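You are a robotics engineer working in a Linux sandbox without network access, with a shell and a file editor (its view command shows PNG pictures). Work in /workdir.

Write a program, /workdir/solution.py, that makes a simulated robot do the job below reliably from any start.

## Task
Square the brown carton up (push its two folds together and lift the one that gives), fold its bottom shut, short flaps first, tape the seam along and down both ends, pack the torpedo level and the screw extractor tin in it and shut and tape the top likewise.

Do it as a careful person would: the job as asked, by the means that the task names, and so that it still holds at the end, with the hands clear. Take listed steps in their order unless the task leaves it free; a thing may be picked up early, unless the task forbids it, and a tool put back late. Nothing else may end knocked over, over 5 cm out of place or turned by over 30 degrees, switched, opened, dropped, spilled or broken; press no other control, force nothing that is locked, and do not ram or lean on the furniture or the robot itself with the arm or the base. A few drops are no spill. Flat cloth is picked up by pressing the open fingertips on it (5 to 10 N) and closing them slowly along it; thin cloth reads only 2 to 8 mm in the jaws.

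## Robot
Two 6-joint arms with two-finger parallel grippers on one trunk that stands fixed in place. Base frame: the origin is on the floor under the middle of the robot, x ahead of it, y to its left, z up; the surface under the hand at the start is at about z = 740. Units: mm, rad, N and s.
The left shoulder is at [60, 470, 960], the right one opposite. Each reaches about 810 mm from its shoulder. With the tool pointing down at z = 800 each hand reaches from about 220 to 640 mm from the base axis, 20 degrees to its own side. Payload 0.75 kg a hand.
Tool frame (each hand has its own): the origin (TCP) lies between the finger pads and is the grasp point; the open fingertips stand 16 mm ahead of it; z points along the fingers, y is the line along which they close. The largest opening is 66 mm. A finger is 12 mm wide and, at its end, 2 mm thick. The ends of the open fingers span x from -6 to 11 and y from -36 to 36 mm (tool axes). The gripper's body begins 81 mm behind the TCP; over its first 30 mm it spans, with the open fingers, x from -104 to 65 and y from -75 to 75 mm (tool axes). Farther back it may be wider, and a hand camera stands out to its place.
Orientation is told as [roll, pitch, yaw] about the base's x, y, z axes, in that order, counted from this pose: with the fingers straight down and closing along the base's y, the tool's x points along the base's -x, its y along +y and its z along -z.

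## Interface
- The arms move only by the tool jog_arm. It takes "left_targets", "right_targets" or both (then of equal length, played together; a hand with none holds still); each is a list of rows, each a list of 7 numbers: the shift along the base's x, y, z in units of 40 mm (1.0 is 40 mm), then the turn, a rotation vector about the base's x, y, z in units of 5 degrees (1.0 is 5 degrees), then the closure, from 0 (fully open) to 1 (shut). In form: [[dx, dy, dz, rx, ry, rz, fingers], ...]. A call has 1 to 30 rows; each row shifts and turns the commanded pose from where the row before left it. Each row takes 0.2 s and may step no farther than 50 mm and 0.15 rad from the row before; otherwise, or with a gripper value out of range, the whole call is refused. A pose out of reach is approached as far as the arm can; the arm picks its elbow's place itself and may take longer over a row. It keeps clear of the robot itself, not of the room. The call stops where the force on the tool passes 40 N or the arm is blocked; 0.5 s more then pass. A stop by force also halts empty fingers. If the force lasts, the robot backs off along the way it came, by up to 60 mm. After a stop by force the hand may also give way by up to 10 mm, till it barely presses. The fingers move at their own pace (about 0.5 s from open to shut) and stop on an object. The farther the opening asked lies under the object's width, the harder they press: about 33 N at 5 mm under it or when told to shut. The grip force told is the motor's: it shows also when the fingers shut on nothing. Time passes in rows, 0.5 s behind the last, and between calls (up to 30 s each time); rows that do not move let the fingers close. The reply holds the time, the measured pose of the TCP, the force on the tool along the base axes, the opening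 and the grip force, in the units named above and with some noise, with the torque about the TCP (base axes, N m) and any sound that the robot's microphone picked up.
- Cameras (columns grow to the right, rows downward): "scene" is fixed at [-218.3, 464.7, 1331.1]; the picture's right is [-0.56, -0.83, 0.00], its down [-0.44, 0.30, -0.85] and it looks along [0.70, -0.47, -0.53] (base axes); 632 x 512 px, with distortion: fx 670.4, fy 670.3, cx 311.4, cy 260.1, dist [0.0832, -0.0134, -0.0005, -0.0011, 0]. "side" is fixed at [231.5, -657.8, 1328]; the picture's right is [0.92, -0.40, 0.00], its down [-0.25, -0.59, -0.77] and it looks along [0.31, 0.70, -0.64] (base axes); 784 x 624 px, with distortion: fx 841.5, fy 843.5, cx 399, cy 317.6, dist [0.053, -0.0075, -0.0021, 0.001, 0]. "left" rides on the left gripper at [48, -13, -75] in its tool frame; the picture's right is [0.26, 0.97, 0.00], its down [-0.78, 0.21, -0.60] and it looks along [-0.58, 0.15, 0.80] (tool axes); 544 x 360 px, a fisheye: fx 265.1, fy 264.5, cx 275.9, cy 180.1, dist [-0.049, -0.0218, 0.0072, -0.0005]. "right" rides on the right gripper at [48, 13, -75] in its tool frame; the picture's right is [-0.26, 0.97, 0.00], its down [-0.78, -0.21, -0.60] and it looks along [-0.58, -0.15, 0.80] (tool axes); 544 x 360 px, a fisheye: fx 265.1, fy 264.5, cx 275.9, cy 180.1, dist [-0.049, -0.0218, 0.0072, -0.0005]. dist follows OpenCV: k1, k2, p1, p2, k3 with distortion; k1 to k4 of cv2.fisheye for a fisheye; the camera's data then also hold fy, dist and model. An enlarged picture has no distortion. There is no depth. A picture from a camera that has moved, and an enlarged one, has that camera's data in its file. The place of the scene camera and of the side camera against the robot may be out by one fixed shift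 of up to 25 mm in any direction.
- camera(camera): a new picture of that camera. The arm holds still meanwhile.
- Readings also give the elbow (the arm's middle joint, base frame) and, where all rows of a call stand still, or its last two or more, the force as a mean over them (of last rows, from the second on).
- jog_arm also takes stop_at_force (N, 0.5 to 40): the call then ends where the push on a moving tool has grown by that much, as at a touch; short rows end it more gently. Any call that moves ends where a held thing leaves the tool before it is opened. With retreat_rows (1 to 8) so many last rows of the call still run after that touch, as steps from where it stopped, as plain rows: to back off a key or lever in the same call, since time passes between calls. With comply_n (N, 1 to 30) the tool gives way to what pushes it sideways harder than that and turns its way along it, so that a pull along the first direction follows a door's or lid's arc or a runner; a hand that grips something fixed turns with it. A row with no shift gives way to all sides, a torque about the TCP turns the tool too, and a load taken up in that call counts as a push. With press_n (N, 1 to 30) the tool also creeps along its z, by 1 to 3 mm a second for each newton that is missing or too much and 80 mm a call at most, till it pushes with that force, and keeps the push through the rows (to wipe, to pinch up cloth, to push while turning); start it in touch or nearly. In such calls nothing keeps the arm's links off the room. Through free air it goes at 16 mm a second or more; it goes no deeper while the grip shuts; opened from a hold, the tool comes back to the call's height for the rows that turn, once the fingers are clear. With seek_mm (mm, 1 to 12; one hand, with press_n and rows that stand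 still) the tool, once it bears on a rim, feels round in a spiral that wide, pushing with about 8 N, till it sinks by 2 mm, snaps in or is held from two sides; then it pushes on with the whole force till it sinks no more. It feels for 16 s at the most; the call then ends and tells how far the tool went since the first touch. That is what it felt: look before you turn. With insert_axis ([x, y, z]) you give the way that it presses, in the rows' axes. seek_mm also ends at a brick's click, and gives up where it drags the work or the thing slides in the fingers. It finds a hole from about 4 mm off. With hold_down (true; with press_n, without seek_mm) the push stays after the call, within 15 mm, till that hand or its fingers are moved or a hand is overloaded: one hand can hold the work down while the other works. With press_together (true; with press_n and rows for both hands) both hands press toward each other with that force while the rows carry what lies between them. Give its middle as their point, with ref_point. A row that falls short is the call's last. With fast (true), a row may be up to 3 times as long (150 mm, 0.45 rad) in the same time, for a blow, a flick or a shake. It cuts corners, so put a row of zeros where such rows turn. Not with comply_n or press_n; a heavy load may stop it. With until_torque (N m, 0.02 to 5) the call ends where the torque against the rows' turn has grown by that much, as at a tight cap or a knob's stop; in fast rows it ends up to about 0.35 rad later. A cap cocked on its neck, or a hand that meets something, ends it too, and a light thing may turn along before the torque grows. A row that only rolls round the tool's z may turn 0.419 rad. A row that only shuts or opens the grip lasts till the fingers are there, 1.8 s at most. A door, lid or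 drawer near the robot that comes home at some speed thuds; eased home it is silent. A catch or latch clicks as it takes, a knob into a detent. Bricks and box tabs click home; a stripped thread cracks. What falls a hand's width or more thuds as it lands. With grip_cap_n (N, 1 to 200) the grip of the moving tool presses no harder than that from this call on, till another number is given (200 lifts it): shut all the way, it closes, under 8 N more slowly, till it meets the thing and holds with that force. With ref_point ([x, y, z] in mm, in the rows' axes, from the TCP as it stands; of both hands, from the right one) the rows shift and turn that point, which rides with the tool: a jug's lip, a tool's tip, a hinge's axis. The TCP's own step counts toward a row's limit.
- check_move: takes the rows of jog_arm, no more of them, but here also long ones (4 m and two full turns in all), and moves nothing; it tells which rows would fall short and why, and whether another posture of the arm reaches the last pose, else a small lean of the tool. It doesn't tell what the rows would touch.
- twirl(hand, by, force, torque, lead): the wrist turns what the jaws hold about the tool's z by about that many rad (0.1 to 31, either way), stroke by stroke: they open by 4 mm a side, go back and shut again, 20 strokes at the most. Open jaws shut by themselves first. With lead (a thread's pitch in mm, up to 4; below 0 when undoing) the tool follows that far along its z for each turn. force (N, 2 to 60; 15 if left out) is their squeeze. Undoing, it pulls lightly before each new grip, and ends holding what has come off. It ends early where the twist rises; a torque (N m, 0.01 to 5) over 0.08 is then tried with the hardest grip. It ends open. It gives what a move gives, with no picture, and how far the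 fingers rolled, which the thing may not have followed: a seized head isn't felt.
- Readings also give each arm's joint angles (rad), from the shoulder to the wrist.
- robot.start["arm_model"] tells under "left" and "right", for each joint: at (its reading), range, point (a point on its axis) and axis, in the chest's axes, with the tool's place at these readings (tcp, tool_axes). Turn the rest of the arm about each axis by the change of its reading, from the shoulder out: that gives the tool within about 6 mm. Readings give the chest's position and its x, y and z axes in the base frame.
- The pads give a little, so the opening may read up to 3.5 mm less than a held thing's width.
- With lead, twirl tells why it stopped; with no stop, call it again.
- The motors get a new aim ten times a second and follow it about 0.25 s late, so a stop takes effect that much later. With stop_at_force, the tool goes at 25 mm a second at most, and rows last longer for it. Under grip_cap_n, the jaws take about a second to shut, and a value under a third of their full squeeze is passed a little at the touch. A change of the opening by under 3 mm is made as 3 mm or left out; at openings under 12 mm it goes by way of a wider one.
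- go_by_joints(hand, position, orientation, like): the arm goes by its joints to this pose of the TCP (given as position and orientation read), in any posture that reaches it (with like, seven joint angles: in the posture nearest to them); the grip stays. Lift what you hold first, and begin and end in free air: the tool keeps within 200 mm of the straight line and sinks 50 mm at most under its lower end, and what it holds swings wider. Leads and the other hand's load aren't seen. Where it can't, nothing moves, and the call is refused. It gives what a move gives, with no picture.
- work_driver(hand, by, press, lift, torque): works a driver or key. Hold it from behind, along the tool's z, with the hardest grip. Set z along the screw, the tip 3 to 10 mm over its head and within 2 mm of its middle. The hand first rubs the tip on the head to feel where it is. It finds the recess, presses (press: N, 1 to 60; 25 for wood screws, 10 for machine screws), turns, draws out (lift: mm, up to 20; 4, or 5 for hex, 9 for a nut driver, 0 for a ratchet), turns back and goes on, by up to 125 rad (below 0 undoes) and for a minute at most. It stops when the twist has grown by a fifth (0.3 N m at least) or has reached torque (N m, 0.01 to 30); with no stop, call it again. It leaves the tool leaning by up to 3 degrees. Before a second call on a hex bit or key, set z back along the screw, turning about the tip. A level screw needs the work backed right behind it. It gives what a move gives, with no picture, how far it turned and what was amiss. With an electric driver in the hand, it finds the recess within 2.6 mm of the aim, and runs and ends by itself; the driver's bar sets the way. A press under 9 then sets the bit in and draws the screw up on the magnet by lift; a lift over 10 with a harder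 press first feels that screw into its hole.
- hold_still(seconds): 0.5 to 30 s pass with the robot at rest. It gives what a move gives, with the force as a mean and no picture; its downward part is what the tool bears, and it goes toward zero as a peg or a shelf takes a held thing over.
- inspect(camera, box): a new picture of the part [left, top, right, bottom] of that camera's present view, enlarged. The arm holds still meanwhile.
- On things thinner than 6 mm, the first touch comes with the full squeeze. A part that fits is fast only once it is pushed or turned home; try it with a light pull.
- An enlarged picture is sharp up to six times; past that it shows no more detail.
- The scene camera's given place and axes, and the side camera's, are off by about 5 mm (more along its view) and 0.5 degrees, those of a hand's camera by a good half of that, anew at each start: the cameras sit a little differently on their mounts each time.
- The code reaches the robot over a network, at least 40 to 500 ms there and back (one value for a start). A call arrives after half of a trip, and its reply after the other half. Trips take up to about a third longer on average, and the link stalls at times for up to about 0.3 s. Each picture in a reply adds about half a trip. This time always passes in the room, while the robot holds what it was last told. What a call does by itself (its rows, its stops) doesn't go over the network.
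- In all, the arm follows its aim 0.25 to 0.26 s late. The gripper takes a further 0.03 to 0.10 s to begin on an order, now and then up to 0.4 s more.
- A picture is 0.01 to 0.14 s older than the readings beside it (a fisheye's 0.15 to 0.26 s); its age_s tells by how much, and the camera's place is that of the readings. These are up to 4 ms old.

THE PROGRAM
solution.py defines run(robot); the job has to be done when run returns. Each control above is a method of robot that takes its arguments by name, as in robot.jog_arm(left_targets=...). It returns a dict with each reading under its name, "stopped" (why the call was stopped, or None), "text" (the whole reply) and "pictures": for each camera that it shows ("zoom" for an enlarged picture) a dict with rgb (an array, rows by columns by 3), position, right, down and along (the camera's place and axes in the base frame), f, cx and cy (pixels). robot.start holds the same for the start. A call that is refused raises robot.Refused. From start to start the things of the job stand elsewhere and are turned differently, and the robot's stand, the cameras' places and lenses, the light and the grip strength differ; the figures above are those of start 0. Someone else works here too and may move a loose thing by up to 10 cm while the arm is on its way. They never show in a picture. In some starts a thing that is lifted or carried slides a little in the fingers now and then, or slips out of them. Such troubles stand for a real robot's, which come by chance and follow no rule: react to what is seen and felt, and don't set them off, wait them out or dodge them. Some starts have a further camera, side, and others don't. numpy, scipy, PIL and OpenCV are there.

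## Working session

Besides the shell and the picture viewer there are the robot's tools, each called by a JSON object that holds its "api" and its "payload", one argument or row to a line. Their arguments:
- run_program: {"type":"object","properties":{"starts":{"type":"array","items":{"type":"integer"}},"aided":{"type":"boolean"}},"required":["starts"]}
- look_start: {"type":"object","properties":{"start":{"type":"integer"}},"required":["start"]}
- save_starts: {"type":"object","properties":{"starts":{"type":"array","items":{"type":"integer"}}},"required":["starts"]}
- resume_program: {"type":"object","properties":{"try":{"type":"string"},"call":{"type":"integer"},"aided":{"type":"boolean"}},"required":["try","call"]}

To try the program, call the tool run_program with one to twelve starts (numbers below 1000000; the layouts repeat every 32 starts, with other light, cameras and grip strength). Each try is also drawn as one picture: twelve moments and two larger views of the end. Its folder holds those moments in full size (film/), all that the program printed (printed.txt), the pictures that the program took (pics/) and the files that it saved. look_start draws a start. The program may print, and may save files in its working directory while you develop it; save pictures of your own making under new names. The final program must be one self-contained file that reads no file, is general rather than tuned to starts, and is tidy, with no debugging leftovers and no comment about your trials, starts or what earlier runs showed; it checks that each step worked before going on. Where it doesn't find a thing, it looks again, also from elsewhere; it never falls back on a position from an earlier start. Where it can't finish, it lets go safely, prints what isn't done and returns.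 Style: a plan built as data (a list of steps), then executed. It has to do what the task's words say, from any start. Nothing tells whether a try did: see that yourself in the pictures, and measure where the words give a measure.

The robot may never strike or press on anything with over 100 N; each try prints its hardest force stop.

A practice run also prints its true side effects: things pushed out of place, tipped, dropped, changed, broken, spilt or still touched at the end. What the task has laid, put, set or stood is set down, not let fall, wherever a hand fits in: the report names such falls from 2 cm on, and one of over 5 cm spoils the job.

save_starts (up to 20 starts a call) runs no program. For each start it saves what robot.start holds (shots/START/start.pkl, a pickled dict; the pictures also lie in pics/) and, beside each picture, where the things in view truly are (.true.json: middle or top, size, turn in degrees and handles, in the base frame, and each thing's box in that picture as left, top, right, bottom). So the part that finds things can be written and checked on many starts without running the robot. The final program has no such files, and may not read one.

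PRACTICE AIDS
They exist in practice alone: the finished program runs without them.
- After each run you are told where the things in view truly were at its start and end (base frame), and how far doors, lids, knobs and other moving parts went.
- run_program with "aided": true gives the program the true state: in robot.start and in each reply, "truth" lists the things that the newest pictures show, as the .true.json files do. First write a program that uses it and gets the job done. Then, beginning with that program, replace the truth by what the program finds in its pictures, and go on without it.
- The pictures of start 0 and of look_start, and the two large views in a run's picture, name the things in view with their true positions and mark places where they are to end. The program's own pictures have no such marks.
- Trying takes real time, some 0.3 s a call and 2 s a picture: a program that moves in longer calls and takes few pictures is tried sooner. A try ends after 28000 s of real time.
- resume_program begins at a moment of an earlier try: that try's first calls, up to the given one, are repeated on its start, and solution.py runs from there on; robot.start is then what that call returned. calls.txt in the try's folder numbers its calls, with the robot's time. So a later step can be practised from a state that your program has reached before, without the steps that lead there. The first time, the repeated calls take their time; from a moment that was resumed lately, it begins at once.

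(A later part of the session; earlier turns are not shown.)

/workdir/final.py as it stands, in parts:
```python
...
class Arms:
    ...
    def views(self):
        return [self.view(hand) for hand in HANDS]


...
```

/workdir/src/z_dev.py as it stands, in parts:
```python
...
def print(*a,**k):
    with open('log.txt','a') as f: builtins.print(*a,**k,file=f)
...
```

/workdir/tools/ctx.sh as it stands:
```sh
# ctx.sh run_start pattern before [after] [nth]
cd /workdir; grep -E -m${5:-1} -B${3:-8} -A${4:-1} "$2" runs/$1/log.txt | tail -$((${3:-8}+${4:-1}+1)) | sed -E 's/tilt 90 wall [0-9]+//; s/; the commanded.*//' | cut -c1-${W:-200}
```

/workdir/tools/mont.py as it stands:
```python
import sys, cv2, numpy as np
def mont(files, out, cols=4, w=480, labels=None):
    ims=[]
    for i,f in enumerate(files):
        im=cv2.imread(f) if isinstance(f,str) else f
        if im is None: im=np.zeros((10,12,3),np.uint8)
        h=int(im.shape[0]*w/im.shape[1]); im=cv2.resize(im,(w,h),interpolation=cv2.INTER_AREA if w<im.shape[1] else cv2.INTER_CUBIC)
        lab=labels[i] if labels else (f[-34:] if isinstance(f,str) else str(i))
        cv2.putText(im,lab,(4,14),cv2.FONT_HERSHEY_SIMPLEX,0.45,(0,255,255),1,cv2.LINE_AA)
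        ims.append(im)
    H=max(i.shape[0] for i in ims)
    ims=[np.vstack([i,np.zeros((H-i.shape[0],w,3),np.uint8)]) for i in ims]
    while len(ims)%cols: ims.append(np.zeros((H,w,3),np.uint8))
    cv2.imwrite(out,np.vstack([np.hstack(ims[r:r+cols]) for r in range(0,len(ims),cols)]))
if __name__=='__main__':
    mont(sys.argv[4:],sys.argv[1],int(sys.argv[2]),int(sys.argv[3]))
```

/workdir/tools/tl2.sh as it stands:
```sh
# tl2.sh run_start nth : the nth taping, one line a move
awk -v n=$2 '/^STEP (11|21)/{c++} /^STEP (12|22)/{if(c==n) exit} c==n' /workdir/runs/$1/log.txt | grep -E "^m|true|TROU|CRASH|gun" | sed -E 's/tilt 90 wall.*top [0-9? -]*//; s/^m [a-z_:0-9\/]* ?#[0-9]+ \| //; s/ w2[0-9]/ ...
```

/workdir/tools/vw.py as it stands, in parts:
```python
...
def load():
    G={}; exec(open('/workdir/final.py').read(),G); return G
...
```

```bash
cd /workdir; W=170 tools/ctx.sh 077_start3 "TROUBLE" 3 0 1;  W=170 tools/ctx.sh 077_start3 "TROUBLE" 4 22 2 | grep -vE "^   true"; grep -E "find|again|TROU" runs/077_start3/log.txt | tail -12 | cut -c1-150; echo; W=170 tools/ctx.sh 077_start27 "TROUBLE" 3 6 1 | grep -vE "^   true"; grep -E "find|again|TROU" runs/077_start27/log.txt | tail -14 | cut -c1-150
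```

```text
m square:40 #88 | l(400 77 803) e(1 -2 1) F(-2 2 4) w0
m square:40 #89 | l(396 78 754) e(-2 0 4) F(-7 5 8) w0 | r(398 -372 769) e(-1 -2 0) F(-4 0 4) w66
m square:40 #90 | l(401 70 753) e(2 7 4) F(2 -4 0) w0 | r(400 -359 767) e(1 -41 -1) F(4 7 2) w66 TEXT stopped in row 4 (left hand): the force on the tool passed its limit
TROUBLE stopped in row 4 (left hand): the force on the tool passed its limit at 40 N (the readings are from after the stop); the
m tape:31 #205 | l(383 -22 947) e(-2 1 8) F(5 -2 10) w66
m tape:32 #207 | l(379 -26 947) e(-5 -3 7)(-3 1 0) F(-3 2 0) w66 TEXT stopped in row 3 (left hand): the force on the tool passed its limit at 40 N (the readings are from 
TROUBLE stopped in row 3 (left hand): the force on the tool passed its limit at 40 N (the readings are from after the stop); the
Trouble in the step 'tape the bottom': stopped in row 3 (left hand): the force on the tool passed its limit at 40 N (the readings are from after the stop)
m let_go:10 #209 | l(392 -5 972) e(2 0 -8) F(-2 1 -7) w66 | r(433 -144 1167) e(3 5 15) F(1 2 -13) w22
m let_go:14 #210 | l(393 -6 1019) e(1 -1 -1) F(-2 0 -7) w66
m let_go:14 #211 | r(433 -147 1284) e(1 -3 7) F(-15 -9 -21) w22 TEXT heard: snap
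m let_go:19 #212 | l(379 329 1055) e(-1 -1 15) F(13 -8 3) w66
m let_go:17/put_back:4 #213 | r(447 -372 1166) e(-2 -4 2) F(16 0 4) w22
m let_go:17/put_back:4 #214 | r(581 -390 1324) e(3 6 -6)(-3 3 -1) F(-12 -1 -12) w22
m let_go:17/put_back:4 #215 | r(508 -584 913) e(38 11 70)(-4 -9 3) F(2 0 2) w0 TEXT heard: thud TEXT stopped in row 15 (right hand): the held thing left the tool
m let_go:19 #216 | r(588 -396 1322) e(10 1 -8) F(0 -1 -6) w0
m let_go:19 #217 | r(442 -472 1139) e(-6 -2 5)(2 3 1) F(8 -1 0) w0
m let_go:19 #218 | r(378 -330 1042) e(-2 0 2) F(2 0 7) w0
STEP 8 turn the carton to tape its bottom t=409/607
m swivel:2/stands_at:1 #219 | l(273 -48 1020) e(-3 3 -11) F(-5 20 -6) w66 | r(468 -180 1014) e(-9 -6 -6) F(-6 -5 0) w66 WARN {'right beyond': 15}
  see swivel:2/stands_at:1 (389 -107 62 -3 89 91 91 83) share 0.74 [0.72 0.76] n 140
m stands_at:1 #222 | l(282 -49 1022) e(4 -1 -9) F(6 -24 6) w66 | r(466 -181 1006) e(-14 -6 -16) F(28 15 8) w66 WARN {'right beyond': 15}
  see stands_at:1 (389 -107 62 -3 89 92 91 83) share 0.71 [0.71 0.7 ] n 141
STEP 9 fold the bottom's long flaps t=415/616
m long_flaps:13 #225 | l(229 19 1054) e(-1 -4 9)(1 3 0) F(2 -15 3) w66 | r(477 -288 1067) e(3 -2 3)(2 3 -1) F(21 5 4) w66
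  see long_flaps:13 (389 -105 64 -3 90 93 91 86) share 0.79 [0.75 0.82] n 167
  find e gun None ['0.13/14', '0.25/31'] found False in view True
  find e gun None ['0.09/11', '0.20/16'] found False in view False
  find e gun None ['0.31/38', '0.20/23'] found False in view True
  find e gun None ['0.33/41', '0.21/25'] found False in view True
  find e gun (780 -878) -20 w22 ['0.64/21', '0.42/20'] found True in view False
  find e gun None ['0.17/15', '0.28/27'] found False in view True
  find e gun None ['0.12/15', '0.22/28'] found False in view True
  find e gun None ['0.11/11', '0.20/16'] found False in view False
  find e gun None ['0.31/38', '0.19/23'] found False in view True
  find e gun None ['0.33/41', '0.21/25'] found False in view True
  find e gun (785 -892) -23 w22 ['0.67/24', '0.62/21'] found True in view False
TROUBLE the tape gun is not found twice in one place

m lay_gun_down:1/put_back:4 #231 | r(448 -604 1184) e(8 -5 4) F(16 1 6) w22
m lay_gun_down:1/put_back:4 #232 | r(585 -392 1311) e(7 5 -19)(-2 6 0) F(7 0 -4) w22
m lay_gun_down:1/put_back:4 #233 | r(483 -590 899) e(13 5 56)(-3 -7 1) F(-2 2 1) w0 TEXT heard: thud TEXT stopped in row 15 (right hand): the held thing left the tool
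TROUBLE stopped in row 15 (right hand): the held thing left the tool
Trouble in the step 'lay the tape gun down and check the bottom's tape': stopped in row 15 (right hand): the held thing left the tool
m let_go:10 #235 | l(381 327 1099) e(0 -2 -2) F(-11 6 -8) w66 | r(463 -592 931) e(0 0 -5) F(8 -2 -6) w66
m let_go:14 #236 | r(464 -595 1023) e(2 -3 3) F(1 0 -8) w66
m let_go:19 #237 | l(380 332 1035) e(0 2 -5) F(13 -6 5) w66
m let_go:19 #238 | r(381 -329 1043) e(1 1 3) F(-12 -6 -7) w66
  find e gun (457 -978) -88 w22 ['0.42/25', '0.29/25'] err (-482 117) -2.8 tilt 176
  find e gun (505 -492) 93 w22 ['0.20/16', '0.94/17'] err (-1 30) -1.6 tilt 176
  find e gun (466 -971) -87 w22 ['1.00/17', '0.19/15'] err (-475 107) -1.1 tilt 176
TROUBLE the tape gun is not found twice in one place
  find e gun (502 -491) 94 w22 ['0.23/18', '0.95/20'] err (0 33) -1.0 tilt 176
  find e gun (466 -971) -86 w22 ['1.00/17', '0.20/15'] err (-475 107) -1.1 tilt 176
  find e gun (501 -491) 94 w22 ['0.23/19', '1.00/20'] err (0 33) -0.7 tilt 176
  find e gun (465 -971) -87 w22 ['0.94/16', '0.19/15'] err (-475 108) -1.2 tilt 176
TROUBLE the tape gun is not found twice in one place
  find e gun (503 -491) 93 w22 ['0.24/19', '0.95/20'] err (0 32) -1.3 tilt 176
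  find e gun (466 -970) -86 w22 ['1.00/17', '0.19/15'] err (-475 107) -1.0 tilt 176
  find e gun (502 -491) 94 w22 ['0.23/19', '1.00/20'] err (0 33) -0.8 tilt 176
  find e gun (466 -971) -87 w22 ['0.94/16', '0.19/15'] err (-475 108) -1.2 tilt 176
TROUBLE the tape gun is not found twice in one place
```

```bash
cd /workdir; N=5 tools/tl2.sh 077_start27 1; N=5 tools/tl2.sh 077_start3 1; grep -n "true" runs/077_start27/log.txt | tail -3 | cut -c1-100; python3 - <<'EOF'
import pickle
for r in ('077_start27','077_start3'):
    f=open('/workdir/runs/%s/views.pkl'%r,'rb'); L=[]
    try:
        while 1: L.append(pickle.load(f))
    except EOFError: pass
    for d in L[-40:]:
        g=d['T'].get('tape gun')
        if g and 'fetch' in d['where']: print(r,d['call'],d['where'],g); break
    print([ (d['call'],d['T']['tape gun']['centre'],d['T']['tape gun']['tilt'],d['T']['tape gun']['yaw']) for d in L if 'tape gun' in d['T']][-2:])
EOF
ls runs/077_start3/pics | tail -22 | tr '\n' ' '
```

```text
r(151 13 1054) e(3 -5 -4) F(-14 22 -4) heard: snap, rip  (385 -101) 64 inhand (-1 -28 -4)(2 2 -6) roller (-12 137 -25) lean 52 side 1 steer 5
r(152 8 1008) e(4 -10 -4)(1 1 -3) F(-10 6 3)  (385 -101) 64 inhand (0 -33 -3)(6 1 -7) roller (-19 138 -76) lean 49 side 3 steer 9
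r(201 -16 1058) e(2 -5 2) F(-8 14 0) heard: snap  (385 -101) 64 inhand (1 -32 -2)(5 0 -7) roller (-19 155 -62) lean 26 side -1 steer 8
r(153 15 1180) e(0 1 2) F(2 -18 -15)  (385 -101) 64 inhand (7 -18 -5)(0 3 -2) roller (-9 207 59) lean 28 side -2 steer 1
  ? inhand (7 -17 -5)(0 2 -2) roller (-2 209 60) lean 28 side -2 steer 2
  (381 -102) 63 z876
STEP 10 take the tape gun for the bottom t=520/732r(550 -751 904) e(-20 10 -3) F(-22 11 -2) w66 WARN {'right beyond': 15}  find e gun None ['0.17/16', '0.24/23'] found False in vie
Trouble in the step 'take the tape gun for the bottom': the tape gun is not found twice in one placel(300 -54 977) e(0 3 -9) F(4 -10 -4) w66 | r(341 -302 1083) e(2 1 0) F(-12 -6 -8
  (373 -98) 62 z876
STEP 10 take the tape gun for the bottom t=642/891r(552 -754 904) e(-20 5 -1)(0 2 2) F(10 -5 5) w66 WARN {'right beyond': 15}  find e gun None ['0.13/13', '0.27/25'] found False in
375:   true (373 -105) 61 z876 tilt 90 wall 91 bottom 90 90 90 90 top 0 0 -1 1 #357
376:   true (373 -105) 61 z876 tilt 90 wall 91 bottom 90 90 90 90 top 0 0 -1 1 #358
387:   true (373 -105) 61 z876 tilt 90 wall 91 bottom 90 90 90 90 top 0 0 -1 1 #368
077_start27 282 fetch_gun:2/shift_gun:2/take:12 {'name': 'red tape gun', 'centre': [498.0, -632.0, 767.0], 'size': [307.0, 125.0, 58.0], 'yaw': 95.0, 'tilt': 176, 'foot_top_z': [727.0, 808.0], 'handles': [[490.0, -726.0, 761.0]]}
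[(365, [498.0, -632.0, 767.0], 176, 95.0), (367, [498.0, -632.0, 767.0], 176, 95.0)]
077_start3 305 fetch_gun:2/shift_gun:2/take:12 {'name': 'red tape gun', 'centre': [627.0, -726.0, 789.0], 'size': [307.0, 125.0, 58.0], 'yaw': 14.0, 'tilt': 90, 'foot_top_z': [676.0, 903.0], 'handles': [[536.0, -748.0, 772.0]]}
[(389, [627.0, -726.0, 789.0], 90, 14.0), (391, [627.0, -726.0, 789.0], 90, 14.0)]
421_right.json 421_right.png 423_right.json 423_right.png 425_right.json 425_right.png 428_right.json 428_right.png 430_right.json 430_right.png 433_right.json 433_right.png 435_right.json 435_right.png 437_right.json 437_right.png 439_right.json 439_right.png 441_right.json 441_right.png 442_side.json 442_side.png 
```

```bash
cd /workdir; ls runs/077_start3/pics | grep png | awk -F_ '$1>=228 && $1<=250' | tr '\n' ' '; ls runs/077_start3/film; grep -n -A3 "held thing" runs/077_start3/calls.txt | cut -c1-200 | head; python3 tools/mont.py /tmp/m.png 3 520 runs/077_start3/pics/442_side.png runs/077_start3/pics/437_right.png runs/077_start3/pics/439_right.png $(ls runs/077_start27/pics/*side.png runs/077_start27/pics/*scene.png 2>/dev/null | tail -1) $(ls runs/077_start27/pics/*right.png | tail -2)
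```

```text
229_side.png 231_side.png 233_side.png 236_side.png 238_side.png 240_side.png 242_side.png 244_side.png 00_0s.png
01_28s.png
02_69s.png
03_93s.png
04_124s.png
05_159s.png
06_231s.png
07_289s.png
08_362s.png
09_452s.png
10_628s.png
11_722s.png
```

View /tmp/m.png

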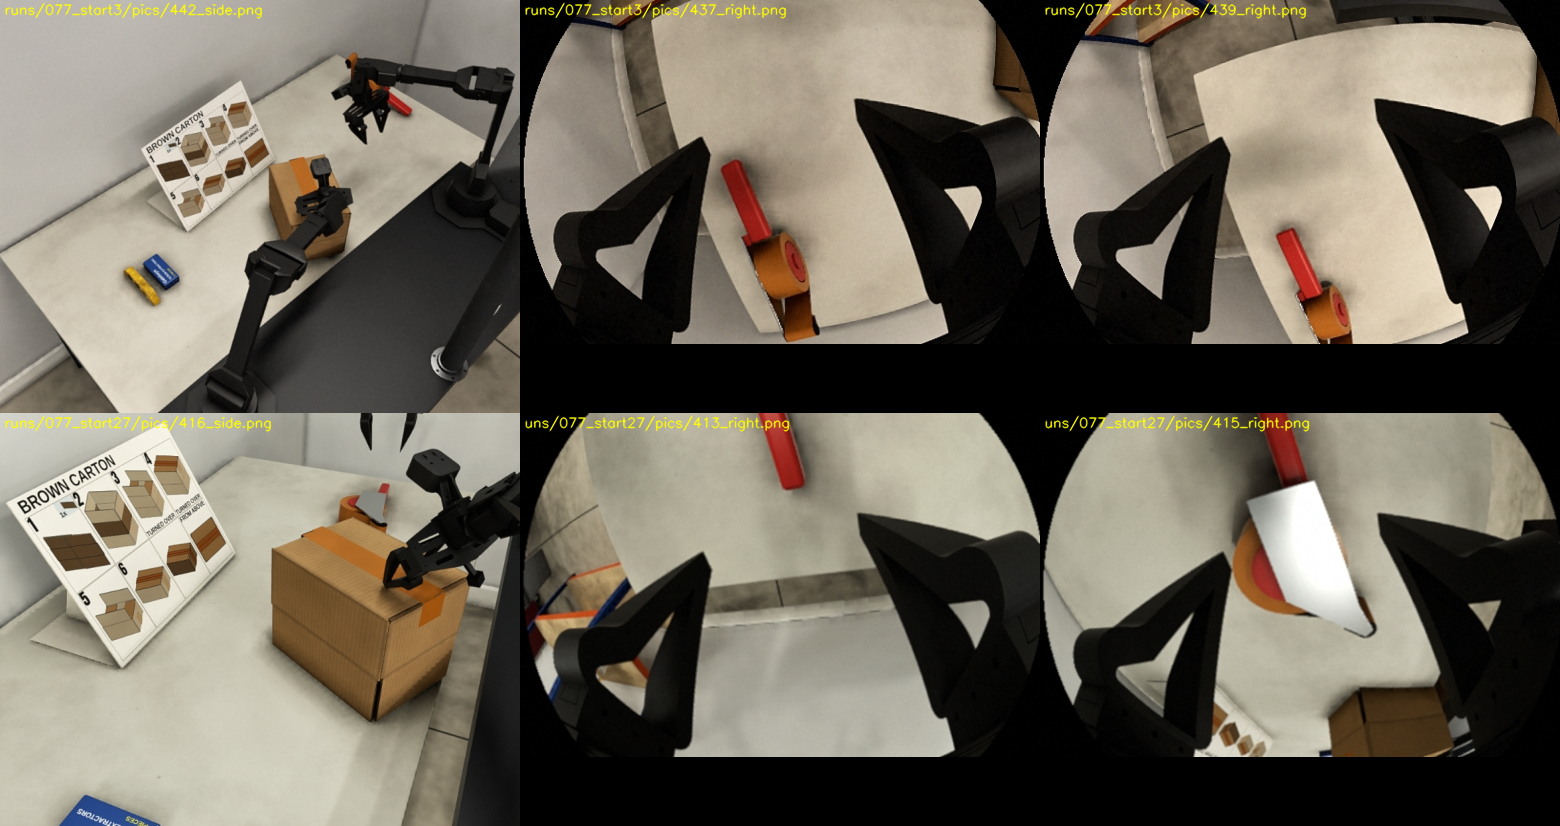

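```bash
cd /workdir && cat src/e_tape.py
```

```text
# ---------------------------------------------------------------- long flaps


def reach_in(job, hand, x, y, z, dip=50, slew=0):
    """A hand that points in from its end of the carton, its fingers closing across the seam."""
    side = SIDE[hand]
    return job.rim() @ at(x, y, z) @ rz(slew) @ rx(side * (dip - 90)) @ rz(-90 * side) @ DOWN @ TIPS


def downward(force):
    return np.array([0.0, 0.0, -force])


def long_flaps(job):
    """The left hand holds its short flap down and backs the carton while the right one folds the near flap;
    then it folds the far flap and stays on both, a fingertip on each side of the seam."""
    def left(x, y, z, dip=50):
        return reach_in(job, "left", x, y, z, dip)

    def near(angle, radius=62, y=45):
        x, z = -85 + radius * sind(angle) - 5 * cosd(angle), 4 + radius * cosd(angle) + 9 * sind(angle) ** 4
        return reach_in(job, "right", x, y, z + 4 * sind(angle) * cosd(angle), slew=-15)

    def far(angle, radius=58):
        return left(52 - radius * sind(angle) + 3 * cosd(angle), 62, 4 + radius * cosd(angle) + 4 * sind(angle))

    job.look(lambda: {"left": left(40, 190, 110), "right": at(z=70) @ near(-25, 62, -150)})
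    if job.flaps[2] > 30:
        job.move({"left": left(0, 70, 100)})
        job.move({"left": left(0, 62, 13)}, step=8, touch=True)
        job.press({"left": downward(17)})
        job.flaps = SHUT
        return
    ready = {"left": left(72, 170, 80, 35), "right": at(z=70) @ near(-25)}
    job.move(ready, grip={"left": 0, "right": 1})
    job.settle(ready)
    job.move({"left": [left(72, 125, 45, 35), left(72, 92, 12, 35), left(58, 88, -6, 35)]}, step=10, touch=True)
    job.move({"right": [near(-25), near(0), near(15), near(30), near(45), near(60, 60, 32), near(75, 55, 18), near(90, 45, 5)]}, step=10, touch=True)
    job.press({"right": downward(11)})
    job.flaps = (50, 90, 0, 74)
    job.move({"left": [left(66, 75, 15, 40), *(far(angle) for angle in (-12, 0, 15, 30, 45, 60)), far(75, 55), left(0, 62, 13)]}, step=10, touch=True)
    job.press({"left": downward(17)})
    job.flaps = SHUT
    job.move({"right": [at(z=40) @ near(90, 45, 5), at(z=100) @ near(90, 45, -140)]}, step=15, grip={"right": 0}, rest=1)


def long_flaps_down(job):
    return job.see_carton(job.views()) and min(job.flaps) > 70 and carry(job.pose("left"), [0, 0, 16])[2] < job.rim()[2, 3] + 25


# ---------------------------------------------------------------- tape

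UPRIGHT = np.array([[0, 0, -1, 0], [0, -1, 0, 0], [-1, 0, 0, 0], [0, 0, 0, 1.0]])  # the gun on the seam, in the carton's axes


def on_handle(tilt):
    """The right hand in the gun's frame, reaching along the handle toward the roller."""
    return HANDLE @ ry(-tilt) @ rz(180) @ DOWN


def for_taping(thing, pose):
    grip = at(z=29) @ on_handle(36)
    return Grasp(at(z=75) @ grip, at(z=30) @ grip, grip, grip) if close_to(pose, GUN_STAND, 35, 10) else None


def fetch_gun(job):
    if for_taping(GUN, job.things[GUN.name].pose) is None:
        shift_gun(job, GUN_STAND)
    job.load["right"] = Load(GUN, GUN_STAND @ take(job, GUN, for_taping).grip)
    job.move({"right": at(z=75) @ job.aim["right"]}, step=12)


def holds_gun(job):
    return job.holds("right")


def gun_in_hand(job):
    """The right hand's pose in the gun's frame, as the left camera sees it: the gun sags and slides in the fingers."""
    view, hand = job.view("left"), job.pose("right")

    def held(values):
        return at(*values[:3]) @ on_handle(values[3])

    fits = [fit([view], lambda values: carry(hand @ inv(held(values)), TAPE_SHAPE), [0, 0, 0, tilt], [5, 2, 6, 6], ORANGE) for tilt in (50, 43, 36)]
    fits = [found for found in fits if found.share > 0.5 and abs(found.values[0]) < 12]
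    return held(max(fits, key=merit).values) if fits else on_handle(46)


def tape(job):
    """Stick the tape's end on the right end wall, roll it up, along the seam and down the left end wall, and cut it."""
    hand, top, held = "right", job.rim() @ at(z=6), on_handle(50)
    track = (3, 11, -5)[job.tapings[job.height] % 3]  # a further strip runs a little to one side
    job.tapings[job.height] += 1

    def gun(y, z, lean, x=0):
        """The hand's pose for a place of the roller; the farther over the gun leans, the more it sags off the seam."""
        return top @ at(track + y / 25 + x, y, z) @ rx(-lean) @ UPRIGHT @ held

    def roll(stops, along=0, up=0, step=8):
        job.move({hand: [gun(*stop) for stop in stops]}, step=step, touch=True, push={hand: top[:3, :3] @ [0, along, up]})

    def aside(x, y, z):
        return top @ at(x, y, z) @ ry(50) @ rz(180) @ DOWN @ TIPS

    job.travel(hand, gun(-165, 45, 5), high=True)
    require(job.holds(hand), "the tape gun slipped out of the fingers")
    held = gun_in_hand(job)
    job.point[hand] = place(inv(held))
    job.move({hand: [gun(-165, 10, 0), gun(-160, -52, -5)]}, step=15)
    job.move({hand: gun(-150, -52, -5)}, step=6)
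    job.heard.clear()
    roll([(-135, -52, -5)] * 3, 16, step=5)
    roll([(-135, -10, -5)], 16, 3, step=5)
    roll([(-135, 30, -5)], 13, 3, step=5)
    job.move({hand: gun(-104, 26, -5)}, step=5)
    roll([(-104, 12, -5)] * 2, 0, -15, step=5)
    roll([(-90, 12, -5), (0, 12, -10)], 3, -15)
    job.move({"left": [at(z=30) @ job.aim["left"], at(*top[:3, :3] @ [20, 60, 60]) @ job.aim["left"]]})
    job.swing({"left": aside(90, 50, 50)})
    job.move({"left": [aside(66, 40, 15), aside(62, 40, 0)]}, step=10, touch=True)
    job.press({"left": downward(17)})
    roll([(60, 12, 0), (100, 12, 30), (115, 12, 57), (126, 12, 57)], 3, -15)
    for x, off in ((-5, [gun(134, 14, 57), gun(152, 12, 57)]), (5, [gun(152, -44, 58)])):
        job.move({hand: [*off, gun(150, 2, 58, x)]}, step=6)
        roll([(125, 2, 58, x)] * 3, -11, step=5)
        roll([(125, -44, 58, x)], -11, -3, step=5)
    roll([(128, -48, 45), (134, -48, 33)], -6)
    job.move({hand: [gun(165, -50, 35), gun(180, 45, 30), gun(195, 70, 30)]}, step=15)
    job.point[hand] = np.zeros(3)
    job.move({"left": at(z=60) @ job.aim["left"]}, step=15)
    job.swing({"left": HOME["left"]})


def tape_cut(job):
    return job.heard["rip"] > 0 and job.heard["snap"] > 0


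def lay_gun_down(job):
    put_back(job, "right")
    job.spot(GUN)


def tape_shows(view, rim, strip):
    """For each y and z on the carton's middle line, whether it is richer in colour than the card beside it, or glossy."""
    def colours(xs):
        pixels = view.pixels(carry(rim, [[(x, y, z) for x in xs] for y, z in strip]))
        return np.stack([view.sample(view.rgb[..., k], pixels, 0.0) + 0.01 for k in (0, 2)])

    red, blue = np.median(colours((-10, -5, 5, 10)), axis=2)
    beside = colours((-42, -36, 36, 42))
    card_red, card_blue = beside[:, np.arange(len(strip)), beside[0].argmax(axis=1)]
    return (red > 0.5 * card_red) & ((card_blue / card_red - blue / red > 0.12) | (red + blue > 1.25 * (card_red + card_blue)))


def taped(job):
    """Whether tape shows all along the seam and down both end walls."""
    above = {"left": reach_in(job, "left", 0, 150, 80, 80), "right": reach_in(job, "right", -40, -140, 60, 85)}
    job.travel("right", above["right"])
    job.swing({"left": above["left"]})
    job.move({hand: reach_in(job, hand, 0, SIDE[hand] * 150, 20, 85) for hand in HANDS}, rest=1)
    views = job.views()
    job.move(above)
    require(job.see_carton(views), "the carton is not to be seen")
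    seam = np.any([tape_shows(view, job.rim(), [(y, 6) for y in range(-110, 111, 20)]) for view in views], axis=0)
    ends = [tape_shows(view, job.rim(), [(SIDE[view.hand] * 123.7, z) for z in (-7, -24, -42)]) for view in views]
    return seam.all() and np.all(ends)
```

```bash
cd /workdir && cat src/a_arms.py && cat src/f_plan.py
```

```text
"""Erects the brown carton, packs the torpedo level and the screw extractor tin in it and tapes it shut.

The job is the list PLAN at the end of this file. Everything is found with the two hand cameras.
"""
from collections import Counter, namedtuple
from contextlib import suppress
from copy import copy
from itertools import product

import cv2
import numpy as np
from scipy.ndimage import map_coordinates
from scipy.spatial.transform import Rotation

# ---------------------------------------------------------------- geometry
# Poses are 4 x 4 matrices; lengths are in mm and angles in degrees unless noted.


def at(x=0.0, y=0.0, z=0.0):
    pose = np.eye(4)
    pose[:3, 3] = x, y, z
    return pose


def turn(rotvec):
    pose = np.eye(4)
    pose[:3, :3] = cv2.Rodrigues(np.asarray(rotvec, float))[0]
    return pose


def rx(angle):
    return turn([np.radians(angle), 0, 0])


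def ry(angle):
    return turn([0, np.radians(angle), 0])


def rz(angle):
    return turn([0, 0, np.radians(angle)])


def inv(pose):
    return np.linalg.inv(pose)


def place(pose):
    return pose[:3, 3]


def heading(pose):
    return np.degrees(np.arctan2(pose[1, 0], pose[0, 0]))


def carry(pose, points):
    return np.asarray(points, float) @ pose[:3, :3].T + pose[:3, 3]


def between(a, b):
    """Shift and rotation vector (rad), in base axes, that lead from pose a to pose b."""
    return place(b) - place(a), Rotation.from_matrix(b[:3, :3] @ a[:3, :3].T).as_rotvec()


def blend(a, b, part):
    shift, rotvec = between(a, b)
    pose = turn(rotvec * part) @ a
    pose[:3, 3] = place(a) + shift * part
    return pose


def sind(angle):
    return np.sin(np.radians(angle))


def cosd(angle):
    return np.cos(np.radians(angle))


def norm(vector):
    return float(np.linalg.norm(vector))


def wrap(angle, period=360.0):
    return (angle + period / 2) % period - period / 2


# ---------------------------------------------------------------- arms

HANDS = ("left", "right")
SIDE = {"left": 1, "right": -1}
TABLE = 740.0
DOWN = np.diag([-1.0, 1.0, -1.0, 1.0])
TIPS = at(z=-16)  # pose of the fingertips -> pose of the TCP
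UPPER_ARM, ELBOW_OFFSET, FOREARM, WRIST = np.hypot(300, 60), np.arctan2(60, 300), 300.0, 199.7
REACH = 590.0  # shoulder to wrist
LIMITS = np.array([[-3.05, 3.05], [-1.81, 1.22], [0.04, 3.10], [-3.05, 3.05], [-1.83, 2.19], [-3.05, 3.05]])
FRICTION = np.array([0.003, 0.014, 0.0083, 0, 0, 0])  # rad by which each joint trails its aim
STIFFNESS = np.array([150e3, 160e3, 230e3, 120e3, 120e3, 120e3])  # N mm / rad
RAISED = np.radians([0, -4, 82])  # the first three joints of an arm that has room to turn its wrist
HOME = {hand: at(380, SIDE[hand] * 330, 1040) @ DOWN for hand in HANDS}


def shoulder(hand):
    return np.array([60.0, 470.0 * SIDE[hand], 960.0])


def stretch(hand, pose):
    return norm(carry(pose, [0, 0, -WRIST]) - shoulder(hand))


def joints_for(hand, pose, bend=1):
    """The six joint angles (rad) for a TCP pose; the sign of `bend` tells which way the wrist is bent."""
    wrist = carry(pose, [0, 0, -WRIST]) - shoulder(hand)
    span = np.clip(norm(wrist), 20.0, UPPER_ARM + FOREARM - 0.5)
    swing = np.arctan2(wrist[1], wrist[0])
    lift = (np.pi / 2 - np.arctan2(wrist[2], np.hypot(*wrist[:2]))
            - np.arccos((UPPER_ARM ** 2 + span ** 2 - FOREARM ** 2) / (2 * UPPER_ARM * span)))
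    elbow = np.pi - np.arccos((UPPER_ARM ** 2 + FOREARM ** 2 - span ** 2) / (2 * UPPER_ARM * FOREARM))
    m = (turn([0, np.pi / 2 - lift - elbow, 0]) @ turn([0, 0, -swing]) @ pose @ ry(-90))[:3, :3]
    roll, pitch, spin = np.arctan2(m[1, 0], -m[2, 0]), np.arccos(np.clip(m[0, 0], -1, 1)), np.arctan2(m[0, 1], m[0, 2])
    sign, half = -SIDE[hand], np.pi * (bend < 0)
    return np.array([sign * swing, lift - ELBOW_OFFSET, elbow + ELBOW_OFFSET,
                     wrap(sign * roll + half, 2 * np.pi), pitch * np.cos(half), wrap(sign * spin + half, 2 * np.pi)])


def links(hand, q):
    """Elbow, wrist and TCP pose for six joint angles."""
    sign = -SIDE[hand]
    base = at(*shoulder(hand)) @ turn([0, 0, sign * q[0]])
    elbow = base @ turn([0, q[1] + ELBOW_OFFSET, 0]) @ at(z=UPPER_ARM)
    wrist = elbow @ turn([0, q[2] - ELBOW_OFFSET - np.pi / 2, 0]) @ at(x=FOREARM)
    tool = wrist @ turn([sign * q[3], 0, 0]) @ turn([0, q[4], 0]) @ turn([sign * q[5], 0, 0]) @ ry(90) @ at(z=WRIST)
    return place(elbow), place(wrist), tool


def give(hand, q, force, point):
    """How far the joints' aims have to lie ahead for a point of the hand to push with this force."""
    if not np.any(force):
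        return np.zeros(6)
    before = carry(links(hand, q)[2], point)
    return np.array([(carry(links(hand, q + nudge)[2], point) - before) @ force / 1e-4 for nudge in np.eye(6) * 1e-4]) / STIFFNESS


def slack(q):
    return float(np.minimum(q - LIMITS[:, 0], LIMITS[:, 1] - q).min())


def comfortable(hand, pose):
    q = joints_for(hand, pose)
    return stretch(hand, pose) < REACH - 4 and slack(q) > 0.15 and q[4] > 0.25


def closure(width):
    return 1 - min(width, 66) / 66


class Trouble(Exception):
    """Something did not work."""


def require(condition, trouble):
    if not condition:
        raise Trouble(trouble)


class Arms:
    """Moves the hands along paths and makes up for the friction and the give of the soft joints."""

    def __init__(self, robot):
        self.robot = robot
        self.reply = robot.start
        self.heard = Counter()
        self.errors = {hand: np.zeros(12) for hand in HANDS}  # of the six joints' readings and of the camera's mount
        self.aim = {hand: self.pose(hand) for hand in HANDS}
        self.lead = {hand: np.zeros(6) for hand in HANDS}  # of the joints' aims, against friction
        self.push = {hand: np.zeros(3) for hand in HANDS}
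        self.point = {hand: np.zeros(3) for hand in HANDS}  # that pushes, in the tool's axes
        self.grip = {hand: 0.0 for hand in HANDS}

    def joints(self, hand):
        return np.delete(self.reply[hand + "_joint angles"], 2)

    def pose(self, hand):
        pose = turn(Rotation.from_euler("xyz", self.reply[hand + "_orientation"]).as_rotvec()) @ DOWN
        pose[:3, 3] = self.reply[hand + "_position"]
        q = self.joints(hand)
        return links(hand, q + np.radians(self.errors[hand][:6]))[2] @ inv(links(hand, q)[2]) @ pose

    def width(self, hand):
        return self.reply[hand + "_width"]

    def rows(self, hand, beats):
        """The rows of jog_arm for a list of (pose, closure, force)."""
        bend, zero = self.joints(hand)[4], np.radians(self.errors[hand][:6])

        def command(q):
            return links(hand, q + self.lead[hand] + give(hand, q, self.push[hand], self.point[hand]))[2]

        q = joints_for(hand, self.aim[hand], bend) - zero
        sent, rows = command(q), []
        for pose, self.grip[hand], self.push[hand] in beats:
            beyond = max(0.0, stretch(hand, pose) - REACH)
            self.aim[hand] = at(*(shoulder(hand) - carry(pose, [0, 0, -WRIST])) * beyond / (beyond + REACH)) @ pose
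            before, q = q, joints_for(hand, self.aim[hand], bend) - zero
            self.lead[hand] = np.clip(self.lead[hand] + 5 * (q - before), -FRICTION, FRICTION)
            target = command(q)
            shift, rotvec = between(sent, target)
            part = min(1.0, 49 / max(norm(shift), 1e-6), 0.147 / max(norm(rotvec), 1e-6))
            sent = blend(sent, target, part)
            rows.append([round(float(v), 5) for v in (*shift * part / 40, *np.degrees(rotvec * part) / 5, self.grip[hand])])
        return rows

    def jog(self, beats):
        try:
            self.reply = self.robot.jog_arm(**{hand + "_targets": self.rows(hand, part) for hand, part in beats.items()})
            stopped = self.reply["stopped"]
            self.heard.update(self.reply["text"].partition("heard: ")[2].split("\n")[0].split(", "))
        except self.robot.Refused as refusal:
            stopped = f"a move was refused ({refusal})"
        for hand in beats:
            if stopped or f"{hand} hand out of reach" in self.reply["text"]:
                self.aim[hand], self.lead[hand], self.push[hand] = self.pose(hand), np.zeros(6), np.zeros(3)
        require(not stopped, stopped)

    def move(self, paths, step=25.0, grip=None, push=None, touch=False, rest=0):
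        """Play equally long lists of poses, one list a hand, with `step` mm a row at most and `rest` still rows.

        `grip` and `push` give, by hand, the closure and the force to end with. With `touch` the hands end against
        something and keep their aims; in free air the next move starts from where they have got to."""
        paths = {hand: [self.aim[hand], *(path if isinstance(path, list) else [path])] for hand, path in paths.items()}
        spans = [[between(a, b) for a, b in zip(path, path[1:])] for path in paths.values()]
        counts = [int(np.ceil(max(max(norm(shift) / step, norm(rotvec) / min(0.115, step / 150), 0.1) for shift, rotvec in legs)))
                  for legs in zip(*spans)]
        total, beats = sum(counts), {}
        for hand, path in paths.items():
            poses = [blend(a, b, (k + 1) / count) for a, b, count in zip(path, path[1:], counts) for k in range(count)]
            more_grip = (grip or {}).get(hand, self.grip[hand]) - self.grip[hand]
            more_push = (push or {}).get(hand, np.zeros(3)) - self.push[hand]
            beats[hand] = [(pose, self.grip[hand] + more_grip * min(1, k / total), self.push[hand] + more_push * min(1, k / min(4, total + rest)))
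                           for k, pose in enumerate(poses + path[-1:] * rest, 1)]
        for first in range(0, total + rest, 30):
            self.jog({hand: part[first:first + 30] for hand, part in beats.items()})
        for hand in paths:
            if not touch and not self.push[hand].any():
                self.aim[hand] = self.pose(hand)

    def press(self, forces):
        """Push with these forces where the hands are."""
        self.move({hand: self.aim[hand] for hand in forces}, push=forces, rest=2)

    def fingers(self, hand, width, touch=False):
        self.move({hand: self.aim[hand]}, grip={hand: closure(width)}, touch=touch, rest=2)

    def settle(self, targets, within=2.5):
        """Creep the hands onto their targets in free air."""
        for _ in range(2):
            off = {hand: pose for hand, pose in targets.items() if norm(place(self.pose(hand)) - place(pose)) > within}
            if off:
                self.move(off, step=10)

    def swing(self, targets, grip=None):
        """Go to the targets with the joints turning evenly."""
        ends = {hand: [joints_for(hand, pose, self.joints(hand)[4]) for pose in (self.aim[hand], target)] for hand, target in targets.items()}
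        for count in range(1, 200):
            paths = {hand: [links(hand, q)[2] for q in np.linspace(*pair, count + 1)] for hand, pair in ends.items()}
            legs = [between(a, b) for path in paths.values() for a, b in zip(path, path[1:])]
            if all(norm(shift) < 38 and norm(rotvec) < 0.11 for shift, rotvec in legs):
                break
        self.move({hand: path[1:] for hand, path in paths.items()}, step=40, grip=grip, rest=1)

    def travel(self, hand, target, grip=None, high=False):
        """Swing to the target, by way of the raised arm if told so or if the wrist has far to turn."""
        wrists = [joints_for(hand, pose, self.joints(hand)[4])[3:] for pose in (self.aim[hand], target)]
        if high or abs(wrists[0][0] - wrists[1][0]) > 1:
            for wrist in wrists:
                self.swing({hand: links(hand, np.r_[RAISED, wrist])[2]})
        self.swing({hand: target}, grip)

    def view(self, hand):
        view = View(self.robot.camera(camera=hand)["pictures"][hand], hand, self.joints(hand))
        view.pose = view.corrected(self.errors[hand])
        return view

    def views(self):
        return [self.view(hand) for hand in HANDS]


# ---------------------------------------------------------------- the plan


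def let_go(job):
    """Set down what the hands hold and bring them clear, whatever stops them on the way."""
    job.point = {hand: np.zeros(3) for hand in HANDS}
    for hand in HANDS:
        if job.load[hand] and not job.holds(hand):
            name = job.load[hand].thing.name
            pose, form = job.things[name]
            job.things[name] = Sighting(at(*(place(job.pose(hand)) - place(job.load[hand].taken_at))[:2]) @ pose, form)
            job.load[hand] = None
    with suppress(Trouble):
        job.move({hand: at(z=15) @ job.pose(hand) @ at(z=-30) for hand in HANDS}, step=10,
                 grip={hand: 0 for hand in HANDS if not job.load[hand]})
    for hand in HANDS:
        with suppress(Trouble):
            job.rise(hand, max(1020, job.aim[hand][2, 3] + 110 * job.holds(hand)))
    for hand in HANDS:
        with suppress(Trouble):
            put_back(job, hand)
        with suppress(Trouble):
            job.travel(hand, HOME[hand])


def hands_clear(job):
    return not any(job.load.values()) and all(job.pose(hand)[2, 3] > 1000 for hand in HANDS)


# do(job, *arguments) acts and worked(job, *arguments) checks; after a failure the job goes on `back` steps earlier.
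Step = namedtuple("Step", "what do worked arguments back", defaults=((), 0))


def shut_and_tape(end, height):
    return [
        Step(f"fold the {end}'s short flaps", short_flaps, short_flaps_down),
        Step(f"turn the carton to tape its {end}", swivel, stands_at, (TAPING[height],)),
        Step(f"fold the {end}'s long flaps", long_flaps, long_flaps_down),
        Step(f"take the tape gun for the {end}", fetch_gun, holds_gun, back=2),
        Step(f"tape the {end}", tape, tape_cut, back=3),
        Step(f"lay the tape gun down and check the {end}'s tape", lay_gun_down, taped, back=4),
    ]


PLAN = [
    Step("find the things", survey, all_found),
    Step("slide the tape gun to its stand", shift_gun, gun_lies, (GUN_STAND,)),
    Step("put the tin aside", park, parked, (TIN,)),
    Step("put the level aside", park, parked, (LEVEL,)),
    Step("slide the flat carton into reach", slide_flat, lies_ready),
    Step("square the carton up", square, is_square, back=1),
    Step("stand the carton bottom up", stand, stands),
    *shut_and_tape("bottom", ON_FLAPS),
    Step("turn the carton back", swivel, stands_at, (PACKING,)),
    Step("turn the carton over", turn_over, stands_open),
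    Step("pack the tin", pack, packed, (TIN, -1)),
    Step("pack the level", pack, packed, (LEVEL, 1)),
    *shut_and_tape("top", ON_BOTTOM),
    Step("put the tape gun back in its place", shift_gun, gun_lies, (None,)),
    Step("bring the hands clear", let_go, hands_clear),
]
TRIES = 4  # for each step


def execute(job, index=0):
    failures = Counter()
    while index < len(PLAN):
        step = PLAN[index]
        try:
            step.do(job, *step.arguments)
            require(step.worked(job, *step.arguments), "the check shows that it has not worked")
            index += 1
        except Trouble as trouble:
            print(f"Trouble in the step '{step.what}': {trouble}")
            let_go(job)
            failures[index] += 1
            if failures[index] == TRIES:
                print("Not done:", "; ".join(step.what for step in PLAN[index:]))
                return
            index -= step.back
    print("The carton is packed and taped shut.")


def run(robot):
    execute(Job(robot))
```

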